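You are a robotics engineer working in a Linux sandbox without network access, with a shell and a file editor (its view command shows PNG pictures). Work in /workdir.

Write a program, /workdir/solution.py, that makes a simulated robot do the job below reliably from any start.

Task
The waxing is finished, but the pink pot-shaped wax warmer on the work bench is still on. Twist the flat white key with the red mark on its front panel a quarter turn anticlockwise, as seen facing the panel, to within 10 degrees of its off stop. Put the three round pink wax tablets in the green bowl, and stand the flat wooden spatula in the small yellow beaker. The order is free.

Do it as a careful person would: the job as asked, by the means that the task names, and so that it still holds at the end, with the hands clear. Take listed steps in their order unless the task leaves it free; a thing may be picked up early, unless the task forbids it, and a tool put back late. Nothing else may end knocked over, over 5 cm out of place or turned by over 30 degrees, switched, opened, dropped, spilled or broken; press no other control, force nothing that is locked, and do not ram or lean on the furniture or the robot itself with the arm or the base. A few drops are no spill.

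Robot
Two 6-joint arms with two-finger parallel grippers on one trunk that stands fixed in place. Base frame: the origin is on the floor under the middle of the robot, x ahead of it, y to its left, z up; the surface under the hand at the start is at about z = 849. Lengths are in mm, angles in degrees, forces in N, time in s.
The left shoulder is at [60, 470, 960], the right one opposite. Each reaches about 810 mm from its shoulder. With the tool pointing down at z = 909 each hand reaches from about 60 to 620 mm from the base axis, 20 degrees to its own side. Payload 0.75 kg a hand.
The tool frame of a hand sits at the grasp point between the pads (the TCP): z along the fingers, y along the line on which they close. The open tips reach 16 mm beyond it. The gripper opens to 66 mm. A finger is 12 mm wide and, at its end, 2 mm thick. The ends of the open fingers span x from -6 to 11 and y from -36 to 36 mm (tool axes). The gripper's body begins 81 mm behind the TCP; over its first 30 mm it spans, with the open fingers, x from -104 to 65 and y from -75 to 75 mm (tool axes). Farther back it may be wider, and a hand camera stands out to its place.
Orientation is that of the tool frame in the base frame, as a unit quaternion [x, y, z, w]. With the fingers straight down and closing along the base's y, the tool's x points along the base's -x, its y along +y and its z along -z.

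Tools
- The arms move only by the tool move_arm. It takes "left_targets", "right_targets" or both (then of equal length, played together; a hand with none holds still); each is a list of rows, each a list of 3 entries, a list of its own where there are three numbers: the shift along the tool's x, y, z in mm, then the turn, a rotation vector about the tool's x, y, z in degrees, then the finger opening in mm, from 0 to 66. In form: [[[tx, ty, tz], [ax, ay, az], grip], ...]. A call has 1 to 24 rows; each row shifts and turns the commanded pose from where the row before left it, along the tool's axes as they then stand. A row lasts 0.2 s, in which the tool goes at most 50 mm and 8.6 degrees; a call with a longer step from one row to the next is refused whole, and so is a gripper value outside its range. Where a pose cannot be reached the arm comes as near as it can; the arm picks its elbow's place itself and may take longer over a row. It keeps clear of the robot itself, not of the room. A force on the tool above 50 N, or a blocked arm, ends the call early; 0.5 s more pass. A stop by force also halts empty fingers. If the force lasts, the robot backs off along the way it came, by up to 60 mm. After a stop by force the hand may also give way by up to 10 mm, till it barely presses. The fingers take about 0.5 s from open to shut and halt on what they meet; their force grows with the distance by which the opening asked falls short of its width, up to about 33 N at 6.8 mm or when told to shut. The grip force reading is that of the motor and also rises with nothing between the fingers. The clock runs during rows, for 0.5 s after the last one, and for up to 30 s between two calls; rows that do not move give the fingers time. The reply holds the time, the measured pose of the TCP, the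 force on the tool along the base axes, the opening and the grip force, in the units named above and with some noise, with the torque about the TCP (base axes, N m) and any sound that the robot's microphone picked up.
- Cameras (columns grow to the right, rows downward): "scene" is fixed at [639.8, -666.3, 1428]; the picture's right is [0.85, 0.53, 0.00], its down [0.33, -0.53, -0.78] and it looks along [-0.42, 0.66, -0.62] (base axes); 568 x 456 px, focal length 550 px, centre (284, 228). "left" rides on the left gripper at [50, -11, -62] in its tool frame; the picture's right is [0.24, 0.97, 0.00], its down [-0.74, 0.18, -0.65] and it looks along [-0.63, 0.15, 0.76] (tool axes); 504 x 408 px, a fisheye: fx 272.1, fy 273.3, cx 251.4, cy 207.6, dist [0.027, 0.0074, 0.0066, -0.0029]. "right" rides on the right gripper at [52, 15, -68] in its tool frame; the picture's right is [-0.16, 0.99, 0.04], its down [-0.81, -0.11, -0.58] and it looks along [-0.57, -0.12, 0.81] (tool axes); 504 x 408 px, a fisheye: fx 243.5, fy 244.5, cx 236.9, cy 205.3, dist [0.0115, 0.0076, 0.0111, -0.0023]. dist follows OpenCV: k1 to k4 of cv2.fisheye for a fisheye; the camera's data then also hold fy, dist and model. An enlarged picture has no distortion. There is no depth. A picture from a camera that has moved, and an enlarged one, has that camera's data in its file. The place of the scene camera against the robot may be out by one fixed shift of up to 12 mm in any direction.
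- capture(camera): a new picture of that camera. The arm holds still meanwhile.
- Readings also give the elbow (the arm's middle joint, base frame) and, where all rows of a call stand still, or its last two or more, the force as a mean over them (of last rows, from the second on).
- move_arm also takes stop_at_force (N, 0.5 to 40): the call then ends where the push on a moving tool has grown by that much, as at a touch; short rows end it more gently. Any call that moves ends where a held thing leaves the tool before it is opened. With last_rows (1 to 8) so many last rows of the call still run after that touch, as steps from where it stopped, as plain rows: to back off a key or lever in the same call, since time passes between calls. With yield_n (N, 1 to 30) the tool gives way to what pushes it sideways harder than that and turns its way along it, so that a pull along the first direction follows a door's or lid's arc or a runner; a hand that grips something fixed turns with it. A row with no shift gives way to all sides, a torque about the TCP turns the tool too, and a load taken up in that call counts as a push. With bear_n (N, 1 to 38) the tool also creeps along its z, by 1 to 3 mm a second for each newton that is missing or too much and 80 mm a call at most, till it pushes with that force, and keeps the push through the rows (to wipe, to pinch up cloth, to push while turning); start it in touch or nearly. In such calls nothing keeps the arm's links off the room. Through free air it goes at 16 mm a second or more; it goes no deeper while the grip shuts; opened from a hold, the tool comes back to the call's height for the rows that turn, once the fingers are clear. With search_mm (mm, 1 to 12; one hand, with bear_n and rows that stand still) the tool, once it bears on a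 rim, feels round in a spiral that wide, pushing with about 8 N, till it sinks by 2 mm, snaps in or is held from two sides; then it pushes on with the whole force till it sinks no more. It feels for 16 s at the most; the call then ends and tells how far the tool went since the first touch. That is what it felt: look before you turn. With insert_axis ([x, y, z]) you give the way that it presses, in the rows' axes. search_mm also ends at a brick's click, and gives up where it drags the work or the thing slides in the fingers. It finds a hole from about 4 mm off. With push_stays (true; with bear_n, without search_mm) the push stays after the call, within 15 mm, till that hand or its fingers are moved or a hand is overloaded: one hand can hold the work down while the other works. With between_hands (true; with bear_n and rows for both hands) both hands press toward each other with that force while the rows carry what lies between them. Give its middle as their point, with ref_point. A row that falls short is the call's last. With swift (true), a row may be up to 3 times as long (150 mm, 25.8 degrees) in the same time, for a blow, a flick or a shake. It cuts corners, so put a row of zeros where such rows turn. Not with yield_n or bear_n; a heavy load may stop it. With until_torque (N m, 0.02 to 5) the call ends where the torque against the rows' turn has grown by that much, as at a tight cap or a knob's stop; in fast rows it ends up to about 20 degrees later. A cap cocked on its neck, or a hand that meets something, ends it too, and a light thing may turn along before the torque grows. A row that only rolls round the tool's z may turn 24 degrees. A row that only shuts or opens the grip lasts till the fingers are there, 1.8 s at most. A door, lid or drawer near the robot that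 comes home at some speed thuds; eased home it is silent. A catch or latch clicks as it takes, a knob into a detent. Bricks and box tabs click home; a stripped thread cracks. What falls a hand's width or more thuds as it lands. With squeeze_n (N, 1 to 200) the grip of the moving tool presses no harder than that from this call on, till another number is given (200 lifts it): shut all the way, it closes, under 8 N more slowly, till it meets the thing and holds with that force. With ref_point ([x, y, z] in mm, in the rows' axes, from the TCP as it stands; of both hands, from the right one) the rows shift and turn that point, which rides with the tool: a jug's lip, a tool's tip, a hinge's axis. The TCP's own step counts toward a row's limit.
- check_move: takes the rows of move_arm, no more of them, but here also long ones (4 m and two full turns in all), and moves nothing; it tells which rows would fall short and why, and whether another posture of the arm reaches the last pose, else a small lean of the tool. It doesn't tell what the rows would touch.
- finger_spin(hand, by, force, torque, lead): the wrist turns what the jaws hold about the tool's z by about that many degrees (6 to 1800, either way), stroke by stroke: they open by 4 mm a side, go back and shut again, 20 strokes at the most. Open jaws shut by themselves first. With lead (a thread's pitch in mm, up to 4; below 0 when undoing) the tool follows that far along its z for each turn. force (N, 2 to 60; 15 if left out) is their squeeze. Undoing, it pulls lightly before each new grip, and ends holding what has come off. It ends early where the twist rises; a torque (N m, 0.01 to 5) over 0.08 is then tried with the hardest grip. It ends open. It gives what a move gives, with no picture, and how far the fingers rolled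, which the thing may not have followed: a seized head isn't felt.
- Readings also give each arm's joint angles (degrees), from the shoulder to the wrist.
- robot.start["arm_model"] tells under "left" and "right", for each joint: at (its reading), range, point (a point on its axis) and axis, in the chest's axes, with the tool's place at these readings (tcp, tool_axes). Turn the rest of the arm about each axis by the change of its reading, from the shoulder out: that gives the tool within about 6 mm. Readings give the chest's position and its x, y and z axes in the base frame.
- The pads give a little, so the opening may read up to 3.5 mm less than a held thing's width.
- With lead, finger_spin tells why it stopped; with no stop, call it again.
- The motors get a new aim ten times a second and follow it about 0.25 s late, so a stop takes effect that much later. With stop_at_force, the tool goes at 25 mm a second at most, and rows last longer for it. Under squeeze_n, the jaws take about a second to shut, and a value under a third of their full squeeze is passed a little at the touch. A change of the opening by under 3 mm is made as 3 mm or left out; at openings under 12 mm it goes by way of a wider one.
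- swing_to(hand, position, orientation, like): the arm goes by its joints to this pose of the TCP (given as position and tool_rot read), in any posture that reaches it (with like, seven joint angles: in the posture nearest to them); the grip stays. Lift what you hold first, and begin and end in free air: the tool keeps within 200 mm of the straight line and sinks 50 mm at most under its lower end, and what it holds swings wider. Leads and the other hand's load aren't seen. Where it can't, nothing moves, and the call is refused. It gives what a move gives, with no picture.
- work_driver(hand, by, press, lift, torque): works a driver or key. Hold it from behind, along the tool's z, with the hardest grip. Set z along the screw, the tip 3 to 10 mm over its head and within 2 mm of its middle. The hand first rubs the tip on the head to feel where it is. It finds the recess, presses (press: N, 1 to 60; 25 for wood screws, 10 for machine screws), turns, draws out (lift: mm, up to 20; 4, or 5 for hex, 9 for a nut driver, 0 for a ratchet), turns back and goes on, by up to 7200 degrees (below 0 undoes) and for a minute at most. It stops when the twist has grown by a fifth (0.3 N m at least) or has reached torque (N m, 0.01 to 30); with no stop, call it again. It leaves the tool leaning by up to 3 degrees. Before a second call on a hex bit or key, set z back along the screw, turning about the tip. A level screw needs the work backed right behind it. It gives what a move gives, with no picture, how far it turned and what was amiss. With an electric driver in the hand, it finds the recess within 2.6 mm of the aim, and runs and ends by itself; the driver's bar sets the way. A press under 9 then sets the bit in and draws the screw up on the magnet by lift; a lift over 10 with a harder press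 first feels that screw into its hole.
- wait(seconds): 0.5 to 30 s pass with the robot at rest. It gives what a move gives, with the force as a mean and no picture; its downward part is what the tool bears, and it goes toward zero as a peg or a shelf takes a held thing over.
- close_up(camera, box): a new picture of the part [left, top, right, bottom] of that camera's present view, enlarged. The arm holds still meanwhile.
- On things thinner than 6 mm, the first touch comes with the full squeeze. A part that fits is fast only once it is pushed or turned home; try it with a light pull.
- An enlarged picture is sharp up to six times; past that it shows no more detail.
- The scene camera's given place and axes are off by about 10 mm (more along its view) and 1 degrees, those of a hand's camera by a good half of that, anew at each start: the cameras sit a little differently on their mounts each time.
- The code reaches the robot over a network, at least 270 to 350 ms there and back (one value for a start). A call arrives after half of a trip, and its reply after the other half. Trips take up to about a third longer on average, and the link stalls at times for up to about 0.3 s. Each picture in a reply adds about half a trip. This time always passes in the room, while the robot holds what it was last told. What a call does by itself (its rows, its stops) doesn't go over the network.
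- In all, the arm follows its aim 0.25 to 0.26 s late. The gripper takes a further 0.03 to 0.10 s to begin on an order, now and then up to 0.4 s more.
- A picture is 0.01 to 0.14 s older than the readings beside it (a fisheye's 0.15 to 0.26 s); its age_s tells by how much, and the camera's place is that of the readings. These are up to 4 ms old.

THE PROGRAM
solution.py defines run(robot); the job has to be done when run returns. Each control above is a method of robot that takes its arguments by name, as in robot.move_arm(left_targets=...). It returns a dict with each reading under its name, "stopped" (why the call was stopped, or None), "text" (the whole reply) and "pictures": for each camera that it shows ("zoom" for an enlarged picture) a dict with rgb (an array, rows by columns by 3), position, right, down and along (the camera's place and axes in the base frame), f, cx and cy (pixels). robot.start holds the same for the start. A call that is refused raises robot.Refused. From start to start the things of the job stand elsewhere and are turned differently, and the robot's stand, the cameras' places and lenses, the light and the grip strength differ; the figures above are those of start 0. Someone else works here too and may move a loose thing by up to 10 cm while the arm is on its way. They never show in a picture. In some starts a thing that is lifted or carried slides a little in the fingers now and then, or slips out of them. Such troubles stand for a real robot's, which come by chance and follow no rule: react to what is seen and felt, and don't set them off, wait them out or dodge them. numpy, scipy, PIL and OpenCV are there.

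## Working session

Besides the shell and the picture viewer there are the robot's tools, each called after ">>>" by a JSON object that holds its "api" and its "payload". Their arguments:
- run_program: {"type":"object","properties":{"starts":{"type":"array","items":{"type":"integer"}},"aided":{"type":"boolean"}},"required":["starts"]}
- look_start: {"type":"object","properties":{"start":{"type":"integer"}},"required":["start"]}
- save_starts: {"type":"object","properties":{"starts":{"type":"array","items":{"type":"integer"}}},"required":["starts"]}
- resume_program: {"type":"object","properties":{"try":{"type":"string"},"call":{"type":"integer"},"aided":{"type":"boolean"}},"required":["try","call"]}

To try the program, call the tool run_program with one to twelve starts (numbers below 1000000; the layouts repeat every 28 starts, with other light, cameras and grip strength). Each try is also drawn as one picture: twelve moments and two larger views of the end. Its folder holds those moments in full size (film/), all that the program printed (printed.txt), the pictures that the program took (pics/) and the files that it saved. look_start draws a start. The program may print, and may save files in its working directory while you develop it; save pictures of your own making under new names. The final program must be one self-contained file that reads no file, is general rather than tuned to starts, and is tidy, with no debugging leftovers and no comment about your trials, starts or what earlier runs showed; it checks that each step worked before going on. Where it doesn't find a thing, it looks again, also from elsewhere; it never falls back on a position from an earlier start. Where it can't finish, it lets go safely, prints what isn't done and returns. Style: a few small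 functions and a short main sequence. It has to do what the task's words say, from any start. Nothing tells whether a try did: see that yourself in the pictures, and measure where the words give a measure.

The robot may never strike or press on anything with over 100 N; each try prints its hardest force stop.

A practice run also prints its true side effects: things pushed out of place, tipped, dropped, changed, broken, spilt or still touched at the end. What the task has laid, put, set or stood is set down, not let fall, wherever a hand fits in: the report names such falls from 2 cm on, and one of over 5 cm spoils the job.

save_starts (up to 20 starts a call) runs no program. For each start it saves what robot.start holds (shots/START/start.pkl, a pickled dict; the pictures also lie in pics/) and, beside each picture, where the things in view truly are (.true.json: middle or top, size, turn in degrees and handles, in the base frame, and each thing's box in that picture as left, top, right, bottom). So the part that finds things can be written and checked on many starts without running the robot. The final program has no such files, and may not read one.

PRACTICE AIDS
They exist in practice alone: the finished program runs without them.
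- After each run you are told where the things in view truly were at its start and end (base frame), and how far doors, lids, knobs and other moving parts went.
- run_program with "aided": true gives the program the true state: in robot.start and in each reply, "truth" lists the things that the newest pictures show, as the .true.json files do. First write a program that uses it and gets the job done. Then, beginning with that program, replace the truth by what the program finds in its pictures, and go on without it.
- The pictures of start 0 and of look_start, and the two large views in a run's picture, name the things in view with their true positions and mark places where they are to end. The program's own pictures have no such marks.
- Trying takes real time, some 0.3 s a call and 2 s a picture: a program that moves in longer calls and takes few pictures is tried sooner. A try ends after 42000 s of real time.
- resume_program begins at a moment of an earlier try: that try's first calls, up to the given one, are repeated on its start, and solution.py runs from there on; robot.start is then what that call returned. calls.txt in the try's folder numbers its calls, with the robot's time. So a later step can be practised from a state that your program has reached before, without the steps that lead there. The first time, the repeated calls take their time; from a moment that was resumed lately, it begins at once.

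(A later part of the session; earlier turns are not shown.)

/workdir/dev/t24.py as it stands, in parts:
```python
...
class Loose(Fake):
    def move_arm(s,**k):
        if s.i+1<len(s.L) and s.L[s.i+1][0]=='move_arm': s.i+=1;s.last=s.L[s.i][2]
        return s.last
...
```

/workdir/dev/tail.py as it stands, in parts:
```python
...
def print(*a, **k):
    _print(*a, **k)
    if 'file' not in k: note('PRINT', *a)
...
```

>>> {"api": "run_program", "payload": {"starts": [165,166,167,168,169,170,171,172,173,174,175,176]}}

```text
start 165: the program ran to its end; ended at 405 s after 209 calls; force stops 0; side effects: none; picture: runs/018_start165/film.png
truly, at the start (base frame, mm): wax warmer dial middle [570.0, -63.0, 903.0], turned to 90.0 degrees (shut 0.0, open 180.0); wax tablet middle [486.0, 124.0, 865.0], turned -103.0 degrees; mask bowl middle [340.0, 194.0, 886.0], turned -12.0 degrees; wax tablet middle [336.0, -106.0, 865.0], turned -113.0 degrees; wax tablet middle [448.0, -10.0, 865.0], turned 121.0 degrees; wooden spatula middle [450.0, -180.0, 860.0], turned 176.0 degrees; rinse beaker top [286.0, -296.0, 863.0], turned -136.0 degrees; rinse beaker middle [286.0, -296.0, 901.0], turned -136.0 degrees; lid middle [486.0, -328.0, 927.0], turned -55.0 degrees; bath salt jar middle [486.0, -328.0, 895.0], turned -55.0 degrees; face steamer switch middle [581.0, -251.0, 893.0], turned to -12.0 degrees (shut -12.0, open 12.0); comb middle [534.0, 194.0, 861.0], turned -90.0 degrees; uv steriliser start button middle [621.0, 95.0, 948.0], slid to -0.0 (shut 0.0, open 2.0); steamer mask middle [663.0, -262.0, 1022.0], turned -93.0 degrees; toothbrush middle [569.0, 192.0, 866.0], turned -92.0 degrees; nail tip holder middle [520.0, -426.0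, 871.0], turned -93.0 degrees
truly, at the end (base frame, mm): wax warmer dial middle [580.0, -61.0, 903.0], turned to 0.0 degrees (shut 0.0, open 180.0); wax tablet middle [356.0, 178.0, 880.0], turned -175.0 degrees; mask bowl middle [339.0, 194.0, 886.0], turned -12.0 degrees; wax tablet middle [324.0, 208.0, 878.0], turned -102.0 degrees; wax tablet middle [342.0, 192.0, 869.0], turned 127.0 degrees; wooden spatula middle [278.0, -280.0, 927.0], turned 116.0 degrees; rinse beaker top [286.0, -296.0, 863.0], turned -136.0 degrees; rinse beaker middle [286.0, -296.0, 901.0], turned -136.0 degrees; lid middle [486.0, -328.0, 927.0], turned -55.0 degrees; bath salt jar middle [486.0, -328.0, 895.0], turned -55.0 degrees; nail tip holder middle [520.0, -426.0, 871.0], turned -93.0 degrees; scaled tap aerator middle [559.0, 413.0, 865.0], turned -93.0 degrees; nail lamp start button middle [623.0, -461.0, 952.0], slid to -0.0 (shut 0.0, open 2.0); silver bracelet middle [562.0, 483.0, 864.0], turned -93.0 degrees; heated roller middle [505.0, -646.0, 888.0], turned -93.0 degrees; mouth guard middle [561.0, 353.0, 865.0], turned -93.0 degrees
truly, parts that move: wax warmer dial turns from 0 (shut) to 180 (open) degrees: 90 at the start, -0 to 90 on the way, 0 at the end; face steamer switch turns from -12 (shut) to 12 (open) degrees: -12 at the start, -12 to -12 on the way, -12 at the end; uv steriliser start button slides from 0 (shut) to 2 (open) mm: -0 at the start, -0 to -0 on the way, -0 at the end; nail lamp start button slides from 0 (shut) to 2 (open) mm: -0 at the start, -0 to -0 on the way, -0 at the end; ultrasonic cleaner start button slides from 0 (shut) to 2 (open) mm: -0 at the start, -0 to -0 on the way, -0 at the end; uv steriliser lid turns from 0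 (shut) to 105 (open) degrees: -0 at the start, -0 to -0 on the way, -0 at the end

start 166: the program ran to its end; ended at 491 s after 269 calls; force stops 0; side effects: none; picture: runs/018_start166/film.png
truly, at the start (base frame, mm): wax warmer dial middle [621.0, -67.0, 889.0], turned to 90.0 degrees (shut 0.0, open 180.0); wax tablet middle [464.0, 47.0, 852.0], turned -114.0 degrees; mask bowl middle [506.0, 215.0, 873.0], turned 159.0 degrees; wax tablet middle [463.0, -76.0, 852.0], turned 159.0 degrees; wax tablet middle [529.0, -101.0, 852.0], turned -129.0 degrees; wooden spatula middle [348.0, -158.0, 847.0], turned 37.0 degrees; rinse beaker top [469.0, -267.0, 849.0], turned -69.0 degrees; rinse beaker middle [469.0, -267.0, 888.0], turned -69.0 degrees; lid middle [563.0, -327.0, 914.0], turned -96.0 degrees; bath salt jar middle [563.0, -327.0, 882.0], turned -96.0 degrees; face steamer switch middle [619.0, -255.0, 880.0], turned to -12.0 degrees (shut -12.0, open 12.0); steamer mask middle [700.0, -272.0, 1009.0], turned -96.0 degrees; comb middle [604.0, 198.0, 847.0], turned -95.0 degrees; uv steriliser start button middle [683.0, 87.0, 935.0], slid to -0.0 (shut 0.0, open 2.0); toothbrush middle [639.0, 181.0, 853.0], turned -96.0 degrees; face steamer middle [692.0, -271.0, 905.0], turned -96.0 degrees
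truly, at the end (base frame, mm): wax warmer dial middle [629.0, -64.0, 889.0], turned to 0.0 degrees (shut 0.0, open 180.0); wax tablet middle [506.0, 214.0, 856.0], turned -98.0 degrees; mask bowl middle [505.0, 214.0, 873.0], turned 158.0 degrees; wax tablet middle [487.0, 225.0, 865.0], turned -175.0 degrees; wax tablet middle [526.0, 207.0, 866.0], turned -96.0 degrees; wooden spatula middle [480.0, -282.0, 914.0], turned -53.0 degrees; rinse beaker middle [469.0, -267.0, 888.0], turned -69.0 degrees; lid middle [563.0, -327.0, 914.0], turned -96.0 degrees; nail tip holder middle [541.0, -473.0, 857.0], turned -92.0 degrees; bath salt jar middle [563.0, -327.0, 882.0], turned -96.0 degrees; nail lamp start button middle [648.0, -468.0, 939.0], slid to -0.0 (shut 0.0, open 2.0)
truly, parts that move: wax warmer dial turns from 0 (shut) to 180 (open) degrees: 90 at the start, -0 to 90 on the way, 0 at the end; face steamer switch turns from -12 (shut) to 12 (open) degrees: -12 at the start, -12 to -12 on the way, -12 at the end; uv steriliser start button slides from 0 (shut) to 2 (open) mm: -0 at the start, -0 to -0 on the way, -0 at the end; ultrasonic cleaner start button slides from 0 (shut) to 2 (open) mm: -0 at the start, -0 to -0 on the way, -0 at the end; uv steriliser lid turns from 0 (shut) to 105 (open) degrees: -0 at the start, -0 to -0 on the way, -0 at the end; nail lamp start button slides from 0 (shut) to 2 (open) mm: -0 at the start, -0 to -0 on the way, -0 at the end; ultrasonic cleaner lid turns from 0 (shut) to 105 (open) degrees: -0 at the start, -0 to -0 on the way, -0 at the end
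Setback: the wax tablet is not where it was seen

start 167: the program ran to its end; ended at 368 s after 205 calls; force stops 0; side effects: none; picture: runs/018_start167/film.png
truly, at the start (base frame, mm): wax warmer dial middle [612.0, 50.0, 897.0], turned to 90.0 degrees (shut 0.0, open 180.0); wax tablet middle [522.0, 100.0, 860.0], turned -105.0 degrees; mask bowl middle [477.0, 246.0, 881.0], turned -61.0 degrees; wax tablet middle [328.0, 124.0, 860.0], turned 49.0 degrees; wax tablet middle [418.0, -11.0, 860.0], turned -98.0 degrees; wooden spatula middle [355.0, -121.0, 855.0], turned 76.0 degrees; rinse beaker top [462.0, -273.0, 857.0], turned -97.0 degrees; rinse beaker middle [462.0, -273.0, 896.0], turned -97.0 degrees; lid middle [561.0, -263.0, 922.0], turned -63.0 degrees; bath salt jar middle [561.0, -263.0, 890.0], turned -63.0 degrees; face steamer switch middle [619.0, -138.0, 888.0], turned to -12.0 degrees (shut -12.0, open 12.0); steamer mask middle [700.0, -152.0, 1017.0], turned -94.0 degrees; uv steriliser start button middle [668.0, 206.0, 943.0], slid to -0.0 (shut 0.0, open 2.0); comb middle [579.0, 314.0, 855.0], turned -89.0 degrees
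truly, at the end (base frame, mm): wax warmer dial middle [621.0, 43.0, 897.0], turned to 0.0 degrees (shut 0.0, open 180.0); wax tablet middle [498.0, 236.0, 875.0], turned -89.0 degrees; mask bowl middle [477.0, 246.0, 881.0], turned -61.0 degrees; wax tablet middle [480.0, 245.0, 864.0], turned 72.0 degrees; wax tablet middle [459.0, 255.0, 873.0], turned -74.0 degrees; wooden spatula middle [473.0, -287.0, 922.0], turned -50.0 degrees; rinse beaker top [462.0, -273.0, 857.0], turned -97.0 degrees; rinse beaker middle [462.0, -273.0, 896.0], turned -97.0 degrees; heated roller middle [533.0, -531.0, 882.0], turned -94.0 degrees; nail tip holder middle [531.0, -364.0, 865.0], turned -72.0 degrees; heated roller middle [529.0, -581.0, 882.0], turned -94.0 degrees; lid middle [561.0, -263.0, 922.0], turned -63.0 degrees; heated roller middle [526.0, -631.0, 882.0], turned -94.0 degrees; bath salt jar middle [561.0, -263.0, 890.0], turned -63.0 degrees; nail lamp start button middle [656.0, -349.0, 947.0], slid to -0.0 (shut 0.0, open 2.0); comb middle [579.0, 314.0, 855.0], turned -89.0 degrees
truly, parts that move: wax warmer dial turns from 0 (shut) to 180 (open) degrees: 90 at the start, 0 to 90.3 on the way, 0 at the end; face steamer switch turns from -12 (shut) to 12 (open) degrees: -12 at the start, -12 to -12 on the way, -12 at the end; uv steriliser start button slides from 0 (shut) to 2 (open) mm: -0 at the start, -0 to -0 on the way, -0 at the end; nail lamp start button slides from 0 (shut) to 2 (open) mm: -0 at the start, -0 to -0 on the way, -0 at the end; ultrasonic cleaner start button slides from 0 (shut) to 2 (open) mm: -0 at the start, -0 to -0 on the way, -0 at the end; roller set switch turns from -12 (shut) to 12 (open) degrees: -12 at the start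, -12 to -12 on the way, -12 at the end; uv steriliser lid turns from 0 (shut) to 105 (open) degrees: -0 at the start, -0 to -0 on the way, -0 at the end

start 168: the program ran to its end; ended at 469 s after 254 calls; force stops 1, the hardest at 70 N; side effects: none; picture: runs/018_start168/film.png
truly, at the start (base frame, mm): wax warmer dial middle [563.0, -25.0, 893.0], turned to 90.0 degrees (shut 0.0, open 180.0); wax tablet middle [471.0, 92.0, 855.0], turned -49.0 degrees; mask bowl middle [355.0, 218.0, 876.0], turned -62.0 degrees; wax tablet middle [361.0, 26.0, 855.0], turned 124.0 degrees; wax tablet middle [380.0, -61.0, 855.0], turned -135.0 degrees; wooden spatula middle [337.0, -285.0, 850.0], turned -160.0 degrees; rinse beaker top [366.0, -368.0, 853.0], turned 180.0 degrees; lid middle [530.0, -233.0, 917.0], turned -125.0 degrees; rinse beaker middle [366.0, -368.0, 891.0], turned 180.0 degrees; bath salt jar middle [530.0, -233.0, 885.0], turned -125.0 degrees; face steamer switch middle [591.0, -211.0, 883.0], turned to -12.0 degrees (shut -12.0, open 12.0); uv steriliser start button middle [600.0, 137.0, 938.0], slid to -0.0 (shut 0.0, open 2.0); steamer mask middle [674.0, -215.0, 1012.0], turned -87.0 degrees; comb middle [495.0, 230.0, 850.0], turned -90.0 degrees; nail tip holder middle [528.0, -371.0, 859.0], turned -112.0 degrees; toothbrush middle [539.0, 217.0, 856.0], turned -90.0 degrees
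truly, at the end (base frame, mm): wax warmer dial middle [573.0, -20.0, 893.0], turned to 0.0 degrees (shut 0.0, open 180.0); wax tablet middle [373.0, 205.0, 869.0], turned -17.0 degrees; mask bowl middle [355.0, 219.0, 876.0], turned -62.0 degrees; wax tablet middle [354.0, 216.0, 859.0], turned 139.0 degrees; wax tablet middle [339.0, 232.0, 868.0], turned -116.0 degrees; wooden spatula middle [384.0, -371.0, 917.0], turned -12.0 degrees; rinse beaker middle [366.0, -368.0, 891.0], turned 180.0 degrees; scaled tap aerator middle [510.0, 448.0, 855.0], turned -87.0 degrees; ultrasonic cleaner start button middle [562.0, 416.0, 907.0], slid to -0.0 (shut 0.0, open 2.0); mouth guard middle [518.0, 389.0, 855.0], turned -87.0 degrees; silver bracelet middle [507.0, 518.0, 854.0], turned -87.0 degrees; nail tip holder middle [528.0, -371.0, 859.0], turned -112.0 degrees; lid middle [530.0, -233.0, 917.0], turned -125.0 degrees; bath salt jar middle [530.0, -233.0, 885.0], turned -125.0 degrees; comb middle [495.0, 230.0, 850.0], turned -90.0 degrees; ultrasonic cleaner lid middle [643.0, 464.0, 965.0], turned to -0.0 degrees (shut 0.0, open 105.0)
truly, parts that move: wax warmer dial turns from 0 (shut) to 180 (open) degrees: 90 at the start, -0 to 90.3 on the way, 0 at the end; face steamer switch turns from -12 (shut) to 12 (open) degrees: -12 at the start, -12 to -12 on the way, -12 at the end; uv steriliser start button slides from 0 (shut) to 2 (open) mm: -0 at the start, -0 to -0 on the way, -0 at the end; ultrasonic cleaner start button slides from 0 (shut) to 2 (open) mm: -0 at the start, -0 to -0 on the way, -0 at the end; ultrasonic cleaner lid turns from 0 (shut) to 105 (open) degrees: -0 at the start, -0 to -0 on the way, -0 at the end; uv steriliser lid turns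 from 0 (shut) to 105 (open) degrees: -0 at the start, -0 to -0 on the way, -0 at the end; nail lamp start button slides from 0 (shut) to 2 (open) mm: -0 at the start, -0 to -0 on the way, -0 at the end
Setback: the right arm was stopped: stopped in row 1 (right hand): the force on the tool passed its limit at 70 N (the readings are from after the stop); the commanded pose is now the measured one

start 169: the program ran to its end; ended at 375 s after 206 calls; force stops 0; side effects: none; picture: runs/018_start169/film.png
truly, at the start (base frame, mm): wax warmer dial middle [620.0, 58.0, 891.0], turned to 90.0 degrees (shut 0.0, open 180.0); wax tablet middle [494.0, 118.0, 853.0], turned 110.0 degrees; mask bowl middle [393.0, 306.0, 875.0], turned -92.0 degrees; wax tablet middle [407.0, 93.0, 853.0], turned -157.0 degrees; wax tablet middle [507.0, 18.0, 853.0], turned -11.0 degrees; wooden spatula middle [385.0, -8.0, 848.0], turned -105.0 degrees; rinse beaker top [476.0, -294.0, 851.0], turned 91.0 degrees; rinse beaker middle [476.0, -294.0, 889.0], turned 91.0 degrees; comb middle [550.0, 293.0, 849.0], turned -86.0 degrees; lid middle [587.0, -189.0, 915.0], turned -89.0 degrees; uv steriliser start button middle [648.0, 222.0, 936.0], slid to -0.0 (shut 0.0, open 2.0); bath salt jar middle [587.0, -189.0, 883.0], turned -89.0 degrees; toothbrush middle [588.0, 317.0, 854.0], turned -86.0 degrees; face steamer switch middle [658.0, -126.0, 881.0], turned to -12.0 degrees (shut -12.0, open 12.0); mouth guard middle [551.0, 469.0, 853.0], turned -84.0 degrees; uv steriliser middle [698.0, 302.0, 889.0], turned -84.0 degrees
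truly, at the end (base frame, mm): wax warmer dial middle [630.0, 59.0, 891.0], turned to 0.0 degrees (shut 0.0, open 180.0); wax tablet middle [393.0, 303.0, 857.0], turned 124.0 degrees; mask bowl middle [392.0, 306.0, 875.0], turned -92.0 degrees; wax tablet middle [374.0, 315.0, 866.0], turned -108.0 degrees; wax tablet middle [410.0, 295.0, 869.0], turned 9.0 degrees; wooden spatula middle [486.0, -308.0, 915.0], turned -55.0 degrees; rinse beaker top [476.0, -294.0, 851.0], turned 91.0 degrees; rinse beaker middle [476.0, -294.0, 889.0], turned 91.0 degrees; scaled tap aerator middle [540.0, 528.0, 853.0], turned -84.0 degrees; mouth guard middle [551.0, 469.0, 853.0], turned -84.0 degrees; ultrasonic cleaner start button middle [594.0, 498.0, 905.0], slid to -0.0 (shut 0.0, open 2.0); silver bracelet middle [533.0, 597.0, 852.0], turned -84.0 degrees; comb middle [550.0, 293.0, 849.0], turned -86.0 degrees; toothbrush middle [588.0, 317.0, 854.0], turned -86.0 degrees; lid middle [587.0, -189.0, 915.0], turned -89.0 degrees
truly, parts that move: wax warmer dial turns from 0 (shut) to 180 (open) degrees: 90 at the start, -0 to 90.1 on the way, 0 at the end; uv steriliser start button slides from 0 (shut) to 2 (open) mm: -0 at the start, -0 to -0 on the way, -0 at the end; face steamer switch turns from -12 (shut) to 12 (open) degrees: -12 at the start, -12 to -12 on the way, -12 at the end; ultrasonic cleaner start button slides from 0 (shut) to 2 (open) mm: -0 at the start, -0 to -0 on the way, -0 at the end; ultrasonic cleaner lid turns from 0 (shut) to 105 (open) degrees: -0 at the start, -0 to -0 on the way, -0 at the end; uv steriliser lid turns from 0 (shut) to 105 (open) degrees: -0 at the start, -0 to -0 on the way, -0 at the end; nail lamp start button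 slides from 0 (shut) to 2 (open) mm: -0 at the start, -0 to -0 on the way, -0 at the end

start 170: the program ran to its end; ended at 380 s after 205 calls; force stops 0; side effects: none; picture: runs/018_start170/film.png
truly, at the start (base frame, mm): wax warmer dial middle [623.0, 61.0, 899.0], turned to 90.0 degrees (shut 0.0, open 180.0); wax tablet middle [537.0, 183.0, 861.0], turned 119.0 degrees; mask bowl middle [341.0, 317.0, 882.0], turned 46.0 degrees; wax tablet middle [308.0, 149.0, 861.0], turned 56.0 degrees; wax tablet middle [395.0, 27.0, 861.0], turned -110.0 degrees; wooden spatula middle [517.0, -47.0, 856.0], turned -14.0 degrees; rinse beaker top [395.0, -246.0, 859.0], turned -111.0 degrees; rinse beaker middle [395.0, -246.0, 897.0], turned -111.0 degrees; comb middle [547.0, 316.0, 857.0], turned -84.0 degrees; uv steriliser start button middle [651.0, 225.0, 944.0], slid to -0.0 (shut 0.0, open 2.0); lid middle [589.0, -222.0, 923.0], turned -32.0 degrees; toothbrush middle [588.0, 307.0, 862.0], turned -81.0 degrees; bath salt jar middle [589.0, -222.0, 891.0], turned -32.0 degrees; face steamer switch middle [661.0, -123.0, 889.0], turned to -12.0 degrees (shut -12.0, open 12.0)
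truly, at the end (base frame, mm): wax warmer dial middle [632.0, 63.0, 899.0], turned to 0.0 degrees (shut 0.0, open 180.0); wax tablet middle [343.0, 317.0, 865.0], turned 164.0 degrees; mask bowl middle [341.0, 317.0, 882.0], turned 46.0 degrees; wax tablet middle [322.0, 327.0, 874.0], turned 50.0 degrees; wax tablet middle [360.0, 305.0, 875.0], turned -95.0 degrees; wooden spatula middle [411.0, -253.0, 923.0], turned 155.0 degrees; rinse beaker top [395.0, -246.0, 859.0], turned -111.0 degrees; rinse beaker middle [395.0, -246.0, 897.0], turned -111.0 degrees; mouth guard middle [555.0, 471.0, 861.0], turned -84.0 degrees; scaled tap aerator middle [544.0, 531.0, 861.0], turned -84.0 degrees; ultrasonic cleaner start button middle [598.0, 501.0, 913.0], slid to -0.0 (shut 0.0, open 2.0); comb middle [547.0, 316.0, 857.0], turned -84.0 degrees; silver bracelet middle [538.0, 600.0, 860.0], turned -84.0 degrees; lid middle [589.0, -222.0, 923.0], turned -32.0 degrees; toothbrush middle [588.0, 307.0, 862.0], turned -81.0 degrees; nail tip holder middle [617.0, -365.0, 865.0], turned -125.0 degrees
truly, parts that move: wax warmer dial turns from 0 (shut) to 180 (open) degrees: 90 at the start, -0 to 90 on the way, 0 at the end; uv steriliser start button slides from 0 (shut) to 2 (open) mm: -0 at the start, -0 to -0 on the way, -0 at the end; face steamer switch turns from -12 (shut) to 12 (open) degrees: -12 at the start, -12 to -12 on the way, -12 at the end; ultrasonic cleaner start button slides from 0 (shut) to 2 (open) mm: -0 at the start, -0 to -0 on the way, -0 at the end; uv steriliser lid turns from 0 (shut) to 105 (open) degrees: -0 at the start, -0 to -0 on the way, -0 at the end; nail lamp start button slides from 0 (shut) to 2 (open) mm: -0 at the start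, -0 to -0 on the way, -0 at the end

start 171: the program ran to its end; ended at 453 s after 241 calls; force stops 0; side effects: none; picture: runs/018_start171/film.png
truly, at the start (base frame, mm): wax warmer dial middle [593.0, -30.0, 894.0], turned to 90.0 degrees (shut 0.0, open 180.0); wax tablet middle [520.0, 80.0, 856.0], turned -90.0 degrees; mask bowl middle [393.0, 304.0, 877.0], turned -177.0 degrees; wax tablet middle [297.0, 69.0, 856.0], turned 11.0 degrees; wax tablet middle [460.0, 23.0, 856.0], turned -37.0 degrees; wooden spatula middle [396.0, -122.0, 851.0], turned 101.0 degrees; rinse beaker top [276.0, -223.0, 854.0], turned 161.0 degrees; rinse beaker middle [276.0, -223.0, 892.0], turned 161.0 degrees; lid middle [515.0, -228.0, 918.0], turned -145.0 degrees; bath salt jar middle [515.0, -228.0, 886.0], turned -145.0 degrees; comb middle [559.0, 234.0, 852.0], turned -93.0 degrees; face steamer switch middle [595.0, -218.0, 884.0], turned to -12.0 degrees (shut -12.0, open 12.0); uv steriliser start button middle [653.0, 125.0, 939.0], slid to -0.0 (shut 0.0, open 2.0); toothbrush middle [605.0, 213.0, 857.0], turned -98.0 degrees; steamer mask middle [677.0, -234.0, 1013.0], turned -95.0 degrees
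truly, at the end (base frame, mm): wax warmer dial middle [601.0, -26.0, 894.0], turned to 0.0 degrees (shut 0.0, open 180.0); wax tablet middle [412.0, 296.0, 869.0], turned -119.0 degrees; mask bowl middle [392.0, 304.0, 877.0], turned -177.0 degrees; wax tablet middle [371.0, 313.0, 870.0], turned 25.0 degrees; wax tablet middle [391.0, 305.0, 860.0], turned -16.0 degrees; wooden spatula middle [285.0, -229.0, 918.0], turned 152.0 degrees; rinse beaker top [270.0, -220.0, 854.0], turned 160.0 degrees; rinse beaker middle [270.0, -220.0, 892.0], turned 160.0 degrees; nail tip holder middle [526.0, -391.0, 861.0], turned -95.0 degrees; lid middle [515.0, -228.0, 918.0], turned -145.0 degrees; heated roller middle [500.0, -609.0, 879.0], turned -95.0 degrees; bath salt jar middle [515.0, -228.0, 886.0], turned -145.0 degrees; nail lamp start button middle [628.0, -431.0, 943.0], slid to -0.0 (shut 0.0, open 2.0); heated roller middle [495.0, -659.0, 879.0], turned -95.0 degrees; heated roller middle [491.0, -709.0, 879.0], turned -95.0 degrees; mouth guard middle [605.0, 385.0, 856.0], turned -95.0 degrees
truly, parts that move: wax warmer dial turns from 0 (shut) to 180 (open) degrees: 90 at the start, -0 to 90 on the way, 0 at the end; face steamer switch turns from -12 (shut) to 12 (open) degrees: -12 at the start, -12 to -12 on the way, -12 at the end; uv steriliser start button slides from 0 (shut) to 2 (open) mm: -0 at the start, -0 to -0 on the way, -0 at the end; ultrasonic cleaner start button slides from 0 (shut) to 2 (open) mm: -0 at the start, -0 to -0 on the way, -0 at the end; nail lamp start button slides from 0 (shut) to 2 (open) mm: -0 at the start, -0 to -0 on the way, -0 at the end; uv steriliser lid turns from 0 (shut) to 105 (open) degrees: -0 at the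 start, -0 to -0 on the way, -0 at the end; ultrasonic cleaner lid turns from 0 (shut) to 105 (open) degrees: -0 at the start, -0 to -0 on the way, -0 at the end
Setback: the wax tablet is not where it was seen

start 172: the program ran to its end; ended at 384 s after 207 calls; force stops 0; side effects: none; picture: runs/018_start172/film.png
truly, at the start (base frame, mm): wax warmer dial middle [540.0, 30.0, 891.0], turned to 90.0 degrees (shut 0.0, open 180.0); wax tablet middle [412.0, 102.0, 854.0], turned -136.0 degrees; mask bowl middle [323.0, 273.0, 875.0], turned 29.0 degrees; wax tablet middle [386.0, 34.0, 854.0], turned 46.0 degrees; wax tablet middle [297.0, -94.0, 854.0], turned -93.0 degrees; wooden spatula middle [261.0, -226.0, 849.0], turned 107.0 degrees; rinse beaker top [342.0, -237.0, 851.0], turned -1.0 degrees; rinse beaker middle [342.0, -237.0, 890.0], turned -1.0 degrees; lid middle [483.0, -234.0, 916.0], turned -131.0 degrees; bath salt jar middle [483.0, -234.0, 884.0], turned -131.0 degrees; silver bracelet middle [512.0, 575.0, 852.0], turned -90.0 degrees; face steamer switch middle [558.0, -157.0, 882.0], turned to -12.0 degrees (shut -12.0, open 12.0); nail tip holder middle [456.0, -354.0, 859.0], turned -72.0 degrees; right linen cupboard door middle [589.0, 890.0, 937.0], turned to 0.0 degrees (shut 0.0, open 108.0); steamer mask middle [641.0, -166.0, 1011.0], turned -90.0 degrees; scaled tap aerator middle [511.0, 505.0, 854.0], turned -90.0 degrees
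truly, at the end (base frame, mm): wax warmer dial middle [547.0, 32.0, 891.0], turned to 0.0 degrees (shut 0.0, open 180.0); wax tablet middle [323.0, 270.0, 858.0], turned -112.0 degrees; mask bowl middle [323.0, 272.0, 875.0], turned 28.0 degrees; wax tablet middle [338.0, 257.0, 870.0], turned 62.0 degrees; wax tablet middle [305.0, 283.0, 867.0], turned -66.0 degrees; wooden spatula middle [356.0, -249.0, 915.0], turned -39.0 degrees; rinse beaker top [342.0, -237.0, 851.0], turned -2.0 degrees; rinse beaker middle [342.0, -237.0, 890.0], turned -2.0 degrees; nail tip holder middle [456.0, -354.0, 859.0], turned -72.0 degrees; lid middle [483.0, -234.0, 916.0], turned -131.0 degrees; heated roller middle [497.0, -555.0, 876.0], turned -90.0 degrees; ultrasonic cleaner start button middle [562.0, 470.0, 905.0], slid to -0.0 (shut 0.0, open 2.0); mouth guard middle [516.0, 445.0, 853.0], turned -90.0 degrees; scaled tap aerator middle [511.0, 505.0, 854.0], turned -90.0 degrees; bath salt jar middle [483.0, -234.0, 884.0], turned -131.0 degrees; nail lamp start button middle [609.0, -366.0, 941.0], slid to -0.0 (shut 0.0, open 2.0)
truly, parts that move: wax warmer dial turns from 0 (shut) to 180 (open) degrees: 90 at the start, 0 to 90 on the way, 0 at the end; face steamer switch turns from -12 (shut) to 12 (open) degrees: -12 at the start, -12 to -12 on the way, -12 at the end; right linen cupboard door turns from 0 (shut) to 108 (open) degrees: 0 at the start, 0 to 0 on the way, 0 at the end; ultrasonic cleaner start button slides from 0 (shut) to 2 (open) mm: -0 at the start, -0 to -0 on the way, -0 at the end; nail lamp start button slides from 0 (shut) to 2 (open) mm: -0 at the start, -0 to -0 on the way, -0 at the end; uv steriliser start button slides from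 0 (shut) to 2 (open) mm: -0 at the start, -0 to -0 on the way, -0 at the end

start 173: the program ran to its end; ended at 571 s after 301 calls; force stops 0; side effects: none; picture: runs/018_start173/film.png
truly, at the start (base frame, mm): wax warmer dial middle [614.0, -70.0, 897.0], turned to 90.0 degrees (shut 0.0, open 180.0); wax tablet middle [445.0, 77.0, 859.0], turned -72.0 degrees; mask bowl middle [403.0, 191.0, 881.0], turned 111.0 degrees; wax tablet middle [377.0, -21.0, 859.0], turned 175.0 degrees; wax tablet middle [531.0, -45.0, 859.0], turned -105.0 degrees; wooden spatula middle [489.0, -213.0, 854.0], turned 32.0 degrees; rinse beaker top [419.0, -328.0, 857.0], turned 72.0 degrees; rinse beaker middle [419.0, -328.0, 895.0], turned 72.0 degrees; comb middle [541.0, 188.0, 855.0], turned -84.0 degrees; lid middle [590.0, -320.0, 921.0], turned -86.0 degrees; uv steriliser start button middle [643.0, 93.0, 942.0], slid to -0.0 (shut 0.0, open 2.0); toothbrush middle [582.0, 177.0, 860.0], turned -84.0 degrees; bath salt jar middle [590.0, -320.0, 889.0], turned -86.0 degrees; face steamer switch middle [652.0, -255.0, 887.0], turned to -12.0 degrees (shut -12.0, open 12.0); mouth guard middle [548.0, 340.0, 859.0], turned -85.0 degrees
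truly, at the end (base frame, mm): wax warmer dial middle [623.0, -66.0, 897.0], turned to 0.0 degrees (shut 0.0, open 180.0); wax tablet middle [409.0, 247.0, 863.0], turned -74.0 degrees; mask bowl middle [409.0, 247.0, 881.0], turned 111.0 degrees; wax tablet middle [391.0, 257.0, 876.0], turned -162.0 degrees; wax tablet middle [426.0, 235.0, 876.0], turned -84.0 degrees; wooden spatula middle [437.0, -331.0, 921.0], turned -10.0 degrees; rinse beaker top [419.0, -328.0, 857.0], turned 72.0 degrees; rinse beaker middle [419.0, -328.0, 895.0], turned 72.0 degrees; silver bracelet middle [530.0, 469.0, 858.0], turned -85.0 degrees; scaled tap aerator middle [537.0, 399.0, 859.0], turned -85.0 degrees; ultrasonic cleaner start button middle [591.0, 369.0, 911.0], slid to -0.0 (shut 0.0, open 2.0); mouth guard middle [548.0, 340.0, 859.0], turned -85.0 degrees; lid middle [590.0, -320.0, 921.0], turned -86.0 degrees; bath salt jar middle [590.0, -320.0, 889.0], turned -86.0 degrees; ultrasonic cleaner lid middle [669.0, 422.0, 969.0], turned to -0.0 degrees (shut 0.0, open 105.0); nail tip holder middle [616.0, -437.0, 864.0], turned -85.0 degrees
truly, parts that move: wax warmer dial turns from 0 (shut) to 180 (open) degrees: 90 at the start, -0 to 90 on the way, 0 at the end; uv steriliser start button slides from 0 (shut) to 2 (open) mm: -0 at the start, -0 to -0 on the way, -0 at the end; face steamer switch turns from -12 (shut) to 12 (open) degrees: -12 at the start, -12 to -12 on the way, -12 at the end; ultrasonic cleaner lid turns from 0 (shut) to 105 (open) degrees: -0 at the start, -0 to -0 on the way, -0 at the end; ultrasonic cleaner start button slides from 0 (shut) to 2 (open) mm: -0 at the start, -0 to -0 on the way, -0 at the end; uv steriliser lid turns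 from 0 (shut) to 105 (open) degrees: -0 at the start, -0 to -0 on the way, -0 at the end; nail lamp start button slides from 0 (shut) to 2 (open) mm: -0 at the start, -0 to -0 on the way, -0 at the end
Setback: there is no way to get the hand there
Setback: there is no way to get the hand there

start 174: the program ran to its end; ended at 365 s after 207 calls; force stops 0; side effects: none; picture: runs/018_start174/film.png
truly, at the start (base frame, mm): wax warmer dial middle [534.0, 37.0, 902.0], turned to 90.0 degrees (shut 0.0, open 180.0); wax tablet middle [238.0, 164.0, 865.0], turned -114.0 degrees; mask bowl middle [277.0, 322.0, 886.0], turned -113.0 degrees; wax tablet middle [370.0, 20.0, 865.0], turned 33.0 degrees; wax tablet middle [459.0, 91.0, 865.0], turned 18.0 degrees; wooden spatula middle [313.0, -106.0, 860.0], turned 40.0 degrees; rinse beaker top [414.0, -241.0, 862.0], turned 12.0 degrees; rinse beaker middle [414.0, -241.0, 901.0], turned 12.0 degrees; uv steriliser start button middle [576.0, 198.0, 948.0], slid to -0.0 (shut 0.0, open 2.0); lid middle [508.0, -219.0, 927.0], turned -105.0 degrees; comb middle [480.0, 288.0, 860.0], turned -87.0 degrees; bath salt jar middle [508.0, -219.0, 895.0], turned -105.0 degrees; toothbrush middle [522.0, 292.0, 866.0], turned -91.0 degrees; face steamer switch middle [557.0, -149.0, 893.0], turned to -12.0 degrees (shut -12.0, open 12.0); steamer mask middle [640.0, -156.0, 1022.0], turned -89.0 degrees; uv steriliser middle [632.0, 274.0, 901.0], turned -89.0 degrees
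truly, at the end (base frame, mm): wax warmer dial middle [538.0, 39.0, 902.0], turned to 0.0 degrees (shut 0.0, open 180.0); wax tablet middle [292.0, 307.0, 881.0], turned -102.0 degrees; mask bowl middle [278.0, 321.0, 886.0], turned -113.0 degrees; wax tablet middle [278.0, 318.0, 869.0], turned 52.0 degrees; wax tablet middle [259.0, 331.0, 878.0], turned 58.0 degrees; wooden spatula middle [428.0, -253.0, 927.0], turned -43.0 degrees; rinse beaker top [415.0, -241.0, 862.0], turned 12.0 degrees; rinse beaker middle [415.0, -241.0, 901.0], turned 12.0 degrees; mouth guard middle [499.0, 452.0, 864.0], turned -89.0 degrees; heated roller middle [507.0, -548.0, 887.0], turned -89.0 degrees; nail tip holder middle [491.0, -329.0, 869.0], turned -96.0 degrees; scaled tap aerator middle [493.0, 511.0, 865.0], turned -89.0 degrees; comb middle [480.0, 288.0, 860.0], turned -87.0 degrees; lid middle [508.0, -219.0, 927.0], turned -105.0 degrees; heated roller middle [508.0, -598.0, 887.0], turned -89.0 degrees; silver bracelet middle [492.0, 581.0, 863.0], turned -89.0 degrees
truly, parts that move: wax warmer dial turns from 0 (shut) to 180 (open) degrees: 90 at the start, -0 to 90 on the way, 0 at the end; uv steriliser start button slides from 0 (shut) to 2 (open) mm: -0 at the start, -0 to -0 on the way, -0 at the end; face steamer switch turns from -12 (shut) to 12 (open) degrees: -12 at the start, -12 to -12 on the way, -12 at the end; ultrasonic cleaner start button slides from 0 (shut) to 2 (open) mm: -0 at the start, -0 to -0 on the way, -0 at the end; uv steriliser lid turns from 0 (shut) to 105 (open) degrees: -0 at the start, -0 to -0 on the way, -0 at the end; nail lamp start button slides from 0 (shut) to 2 (open) mm: -0 at the start, -0 to -0 on the way, -0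 at the end

start 175: the program ran to its end; ended at 393 s after 209 calls; force stops 0; side effects: none; picture: runs/018_start175/film.png
truly, at the start (base frame, mm): wax warmer dial middle [576.0, -20.0, 887.0], turned to 90.0 degrees (shut 0.0, open 180.0); wax tablet middle [330.0, 104.0, 849.0], turned -108.0 degrees; mask bowl middle [317.0, 214.0, 870.0], turned -8.0 degrees; wax tablet middle [299.0, -10.0, 849.0], turned 114.0 degrees; wax tablet middle [412.0, -19.0, 849.0], turned 19.0 degrees; wooden spatula middle [335.0, -281.0, 844.0], turned 39.0 degrees; rinse beaker top [445.0, -136.0, 847.0], turned -135.0 degrees; rinse beaker middle [445.0, -136.0, 885.0], turned -135.0 degrees; lid middle [516.0, -267.0, 911.0], turned -75.0 degrees; bath salt jar middle [516.0, -267.0, 879.0], turned -75.0 degrees; face steamer switch middle [582.0, -208.0, 877.0], turned to -12.0 degrees (shut -12.0, open 12.0); steamer mask middle [663.0, -222.0, 1006.0], turned -94.0 degrees; nail tip holder middle [488.0, -403.0, 854.0], turned -50.0 degrees; comb middle [538.0, 245.0, 845.0], turned -88.0 degrees; uv steriliser start button middle [631.0, 136.0, 932.0], slid to -0.0 (shut 0.0, open 2.0); toothbrush middle [585.0, 229.0, 850.0], turned -96.0 degrees
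truly, at the end (base frame, mm): wax warmer dial middle [585.0, -25.0, 887.0], turned to 0.0 degrees (shut 0.0, open 180.0); wax tablet middle [330.0, 198.0, 865.0], turned 125.0 degrees; mask bowl middle [316.0, 214.0, 870.0], turned -8.0 degrees; wax tablet middle [302.0, 229.0, 865.0], turned 136.0 degrees; wax tablet middle [314.0, 215.0, 853.0], turned 29.0 degrees; wooden spatula middle [463.0, -134.0, 911.0], turned -171.0 degrees; rinse beaker top [445.0, -136.0, 847.0], turned -135.0 degrees; nail tip holder middle [488.0, -403.0, 854.0], turned -50.0 degrees; lid middle [516.0, -267.0, 911.0], turned -75.0 degrees; heated roller middle [495.0, -601.0, 872.0], turned -94.0 degrees; bath salt jar middle [516.0, -267.0, 879.0], turned -75.0 degrees; heated roller middle [491.0, -651.0, 872.0], turned -94.0 degrees; nail lamp start button middle [619.0, -420.0, 936.0], slid to -0.0 (shut 0.0, open 2.0); scaled tap aerator middle [577.0, 456.0, 849.0], turned -94.0 degrees; mouth guard middle [578.0, 395.0, 849.0], turned -94.0 degrees; heated roller middle [488.0, -701.0, 872.0], turned -94.0 degrees
truly, parts that move: wax warmer dial turns from 0 (shut) to 180 (open) degrees: 90 at the start, -0 to 90 on the way, 0 at the end; face steamer switch turns from -12 (shut) to 12 (open) degrees: -12 at the start, -12 to -12 on the way, -12 at the end; uv steriliser start button slides from 0 (shut) to 2 (open) mm: -0 at the start, -0 to -0 on the way, -0 at the end; nail lamp start button slides from 0 (shut) to 2 (open) mm: -0 at the start, -0 to -0 on the way, -0 at the end; ultrasonic cleaner start button slides from 0 (shut) to 2 (open) mm: -0 at the start, -0 to -0 on the way, -0 at the end; uv steriliser lid turns from 0 (shut) to 105 (open) degrees: -0 at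 the start, -0 to -0 on the way, -0 at the end

start 176: the program ran to its end; ended at 445 s after 239 calls; force stops 0; side effects: none; picture: runs/018_start176/film.png
truly, at the start (base frame, mm): wax warmer dial middle [579.0, -6.0, 890.0], turned to 90.0 degrees (shut 0.0, open 180.0); wax tablet middle [497.0, 218.0, 852.0], turned 22.0 degrees; mask bowl middle [352.0, 360.0, 874.0], turned -57.0 degrees; wax tablet middle [304.0, 49.0, 852.0], turned -115.0 degrees; wax tablet middle [465.0, -3.0, 852.0], turned -89.0 degrees; wooden spatula middle [310.0, -222.0, 847.0], turned -85.0 degrees; rinse beaker top [370.0, -372.0, 850.0], turned 61.0 degrees; lid middle [532.0, -240.0, 914.0], turned -86.0 degrees; comb middle [549.0, 243.0, 848.0], turned 88.0 degrees; rinse beaker middle [370.0, -372.0, 888.0], turned 61.0 degrees; uv steriliser start button middle [633.0, 151.0, 935.0], slid to -0.0 (shut 0.0, open 2.0); bath salt jar middle [532.0, -240.0, 882.0], turned -86.0 degrees; toothbrush middle [586.0, 244.0, 853.0], turned -94.0 degrees; face steamer switch middle [587.0, -194.0, 880.0], turned to -12.0 degrees (shut -12.0, open 12.0); nail tip holder middle [489.0, -340.0, 857.0], turned -105.0 degrees; steamer mask middle [669.0, -207.0, 1009.0], turned -94.0 degrees
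truly, at the end (base frame, mm): wax warmer dial middle [588.0, -3.0, 890.0], turned to 0.0 degrees (shut 0.0, open 180.0); wax tablet middle [373.0, 352.0, 867.0], turned 36.0 degrees; mask bowl middle [351.0, 360.0, 874.0], turned -57.0 degrees; wax tablet middle [353.0, 359.0, 856.0], turned -76.0 degrees; wax tablet middle [332.0, 367.0, 865.0], turned -73.0 degrees; wooden spatula middle [383.0, -382.0, 914.0], turned 139.0 degrees; rinse beaker middle [370.0, -372.0, 888.0], turned 61.0 degrees; nail tip holder middle [489.0, -340.0, 857.0], turned -105.0 degrees; heated roller middle [505.0, -588.0, 875.0], turned -94.0 degrees; lid middle [532.0, -240.0, 914.0], turned -86.0 degrees; heated roller middle [501.0, -637.0, 875.0], turned -94.0 degrees; nail lamp start button middle [626.0, -405.0, 939.0], slid to -0.0 (shut 0.0, open 2.0); scaled tap aerator middle [576.0, 470.0, 852.0], turned -94.0 degrees; mouth guard middle [577.0, 410.0, 852.0], turned -94.0 degrees; bath salt jar middle [532.0, -240.0, 882.0], turned -86.0 degrees; ultrasonic cleaner start button middle [624.0, 432.0, 904.0], slid to -0.0 (shut 0.0, open 2.0)
truly, parts that move: wax warmer dial turns from 0 (shut) to 180 (open) degrees: 90 at the start, -0 to 90 on the way, 0 at the end; uv steriliser start button slides from 0 (shut) to 2 (open) mm: -0 at the start, -0 to -0 on the way, -0 at the end; face steamer switch turns from -12 (shut) to 12 (open) degrees: -12 at the start, -12 to -12 on the way, -12 at the end; ultrasonic cleaner start button slides from 0 (shut) to 2 (open) mm: -0 at the start, -0 to -0 on the way, -0 at the end; uv steriliser lid turns from 0 (shut) to 105 (open) degrees: -0 at the start, -0 to -0 on the way, -0 at the end; nail lamp start button slides from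 0 (shut) to 2 (open) mm: -0 at the start, -0 to -0 on the way, -0 at the end
Setback: the spatula is not where it was seen
```

```bash
cd /workdir; cat runs/018_start168/printed.txt; ls runs/018_start168 runs/018_start168/film | tr '\n' ' '; sed -n 140,225p runs/018_start168/calls.txt | sed 's/ s move_arm/m/; s/ s capture/C/; s/ s close_up/Z/' | tr '\n' ';'; ls runs/018_start168/pics/*.png | tail -24 | xargs -n1 basename | tr '\n' ' '
```

```text
Setback: the right arm was stopped: stopped in row 1 (right hand): the force on the tool passed its limit at 70 N (the readings are from after the stop); the commanded pose is now the measured one
runs/018_start168: calls.txt film film.png pics printed.txt solution.py  runs/018_start168/film: 00_0s.png 01_25s.png 02_44s.png 03_70s.png 04_111s.png 05_142s.png 06_167s.png 07_215s.png 08_255s.png 09_321s.png 10_390s.png 11_469s.png 140 237.7m;141 239.1m;142 241.3m;143 244.0m;144 245.0m;145 245.2C;146 249.6m;147 255.5m;148 257.8m;149 259.0m;150 260.0m;151 260.2Z;152 262.0m;153 263.0m;154 263.3Z;155 265.1m;156 266.3m;157 267.5m;158 268.7m;159 269.9m;160 272.1m;161 277.8m;162 279.9m;163 281.9m;164 287.7m;165 288.7m;166 289.7m;167 290.0Z;168 291.5m;169 292.5m;170 292.8Z;171 299.1m;172 303.9m;173 304.9m;174 305.2C;175 308.3m;176 309.5m;177 310.5m;178 310.8C;179 312.4m;180 313.6m;181 314.8m;182 315.8m;183 317.4m;184 318.6m;185 319.6m;186 321.2m;187 324.0m;188 330.1m;189 334.7m;190 335.7m;191 336.0C;192 339.3m;193 340.3m;194 340.6C;195 344.9m;196 345.9m;197 346.2C;198 349.7m;199 350.7m;200 351.0C;201 353.5m;202 358.6m;203 359.6m;204 359.9C;205 363.2m;206 364.2m;207 364.5C;208 368.8m;209 369.8m;210 370.1C;211 373.6m;212 374.6m;213 374.9C;214 377.4m;215 390.0m;216 395.6m;217 396.6m;218 397.6m;219 397.9C;220 404.1m;221 408.0m;222 409.2m;223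 410.2m;224 410.5C;225 412.1m;141_left.png 145_left.png 158_left.png 165_left.png 172_left.png 179_zoom.png 182_zoom.png 197_zoom.png 200_zoom.png 205_right.png 209_right.png 223_right.png 227_right.png 230_right.png 233_right.png 238_left.png 241_left.png 244_left.png 247_left.png 254_right.png 259_right.png 271_right.png 282_right.png 291_right.png 
```

View /workdir/runs/018_start168/film.png

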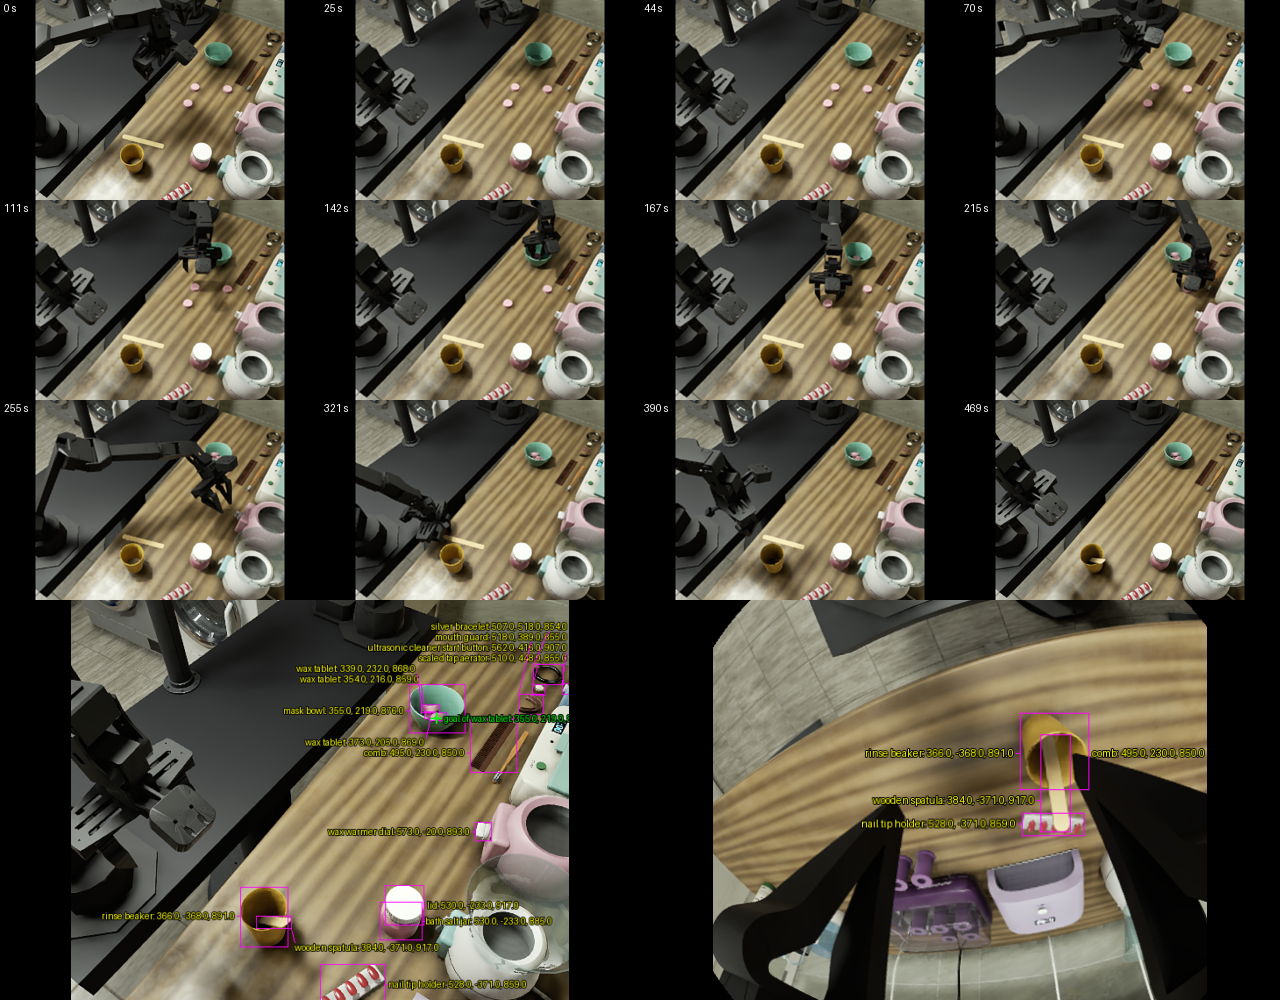

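```bash
cd /workdir; cat > solution.py <<'E'
def show(t,o): print(t,o['right_position'],o['right_force'],o['right_ft_torque'],o['right_width'],o['right_gripper_force'],o['right_joint angles'],str(o.get('stopped'))[:90])
def run(robot):
    show('start',robot.start)
    z=[0,0,0]
    show('shut',robot.move_arm(right_targets=[[z,z,0]]*4,squeeze_n=200))
    show('still',robot.move_arm(right_targets=[[z,z,0]]*4))
E
```

```text
(no output)
```

>>> {"api": "resume_program", "payload": {"try": "018_start168", "call": 184}}

```text
start 168: the program ran to its end; ended at 322 s after 2 calls; force stops 1, the hardest at 70 N; side effects: spatula is still touched; picture: runs/019_start168/film.png
truly, at the start (base frame, mm): wax warmer dial middle [563.0, -25.0, 893.0], turned to 90.0 degrees (shut 0.0, open 180.0); wax tablet middle [471.0, 92.0, 855.0], turned -49.0 degrees; mask bowl middle [355.0, 218.0, 876.0], turned -62.0 degrees; wax tablet middle [361.0, 26.0, 855.0], turned 124.0 degrees; wax tablet middle [380.0, -61.0, 855.0], turned -135.0 degrees; wooden spatula middle [337.0, -285.0, 850.0], turned -160.0 degrees; rinse beaker top [366.0, -368.0, 853.0], turned 180.0 degrees; lid middle [530.0, -233.0, 917.0], turned -125.0 degrees; rinse beaker middle [366.0, -368.0, 891.0], turned 180.0 degrees; bath salt jar middle [530.0, -233.0, 885.0], turned -125.0 degrees; face steamer switch middle [591.0, -211.0, 883.0], turned to -12.0 degrees (shut -12.0, open 12.0); uv steriliser start button middle [600.0, 137.0, 938.0], slid to -0.0 (shut 0.0, open 2.0); steamer mask middle [674.0, -215.0, 1012.0], turned -87.0 degrees; comb middle [495.0, 230.0, 850.0], turned -90.0 degrees; nail tip holder middle [528.0, -371.0, 859.0], turned -112.0 degrees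; toothbrush middle [539.0, 217.0, 856.0], turned -90.0 degrees
truly, at the end (base frame, mm): wax warmer dial middle [573.0, -20.0, 893.0], turned to 0.0 degrees (shut 0.0, open 180.0); wax tablet middle [373.0, 205.0, 869.0], turned -17.0 degrees; mask bowl middle [355.0, 219.0, 876.0], turned -62.0 degrees; wax tablet middle [354.0, 216.0, 859.0], turned 139.0 degrees; wax tablet middle [339.0, 232.0, 868.0], turned -116.0 degrees; wooden spatula middle [339.0, -286.0, 850.0], turned -162.0 degrees; rinse beaker top [366.0, -368.0, 853.0], turned 180.0 degrees; rinse beaker middle [366.0, -368.0, 891.0], turned 180.0 degrees; nail tip holder middle [528.0, -371.0, 859.0], turned -112.0 degrees; bath salt jar middle [530.0, -233.0, 885.0], turned -125.0 degrees; lid middle [530.0, -233.0, 917.0], turned -125.0 degrees; face steamer switch middle [591.0, -211.0, 883.0], turned to -12.0 degrees (shut -12.0, open 12.0); scaled tap aerator middle [510.0, 448.0, 855.0], turned -87.0 degrees; ultrasonic cleaner start button middle [562.0, 416.0, 907.0], slid to -0.0 (shut 0.0, open 2.0); mouth guard middle [518.0, 389.0, 855.0], turned -87.0 degrees; silver bracelet middle [507.0, 518.0, 854.0], turned -87.0 degrees
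truly, parts that move: wax warmer dial turns from 0 (shut) to 180 (open) degrees: 90 at the start, -0 to 90.3 on the way, 0 at the end; face steamer switch turns from -12 (shut) to 12 (open) degrees: -12 at the start, -12 to -12 on the way, -12 at the end; uv steriliser start button slides from 0 (shut) to 2 (open) mm: -0 at the start, -0 to -0 on the way, -0 at the end; ultrasonic cleaner start button slides from 0 (shut) to 2 (open) mm: -0 at the start, -0 to -0 on the way, -0 at the end; ultrasonic cleaner lid turns from 0 (shut) to 105 (open) degrees: -0 at the start, -0 to -0 on the way, -0 at the end; uv steriliser lid turns from 0 (shut) to 105 (open) degrees: -0 at the start, -0 to -0 on the way, -0 at the end; nail lamp start button slides from 0 (shut) to 2 (open) mm: -0 at the start, -0 to -0 on the way, -0 at the end
start [276.5, -301.4, 865.4] [-20.2, -7.9, 44.5] [-1.36, 0.36, -0.62] 33.6 1.2 [44.3, -12.1, 0.0, 148.0, -20.9, 25.3, -136.9] None
shut [277.1, -301.3, 865.8] [1.8, 0.4, -0.7] [0.37, -0.13, 0.06] 29.6 0.0 [44.3, -12.1, 0.0, 147.9, -21.2, 25.3, -136.7] stopped in row 1 (right hand): the force on the tool passed its limit at 70 N (the reading
still [277.3, -302.5, 865.8] [-1.4, -1.0, -0.1] [0.32, -0.14, 0.04] 16.8 29.9 [44.2, -12.1, 0.0, 147.9, -21.4, 25.5, -136.5] None
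```

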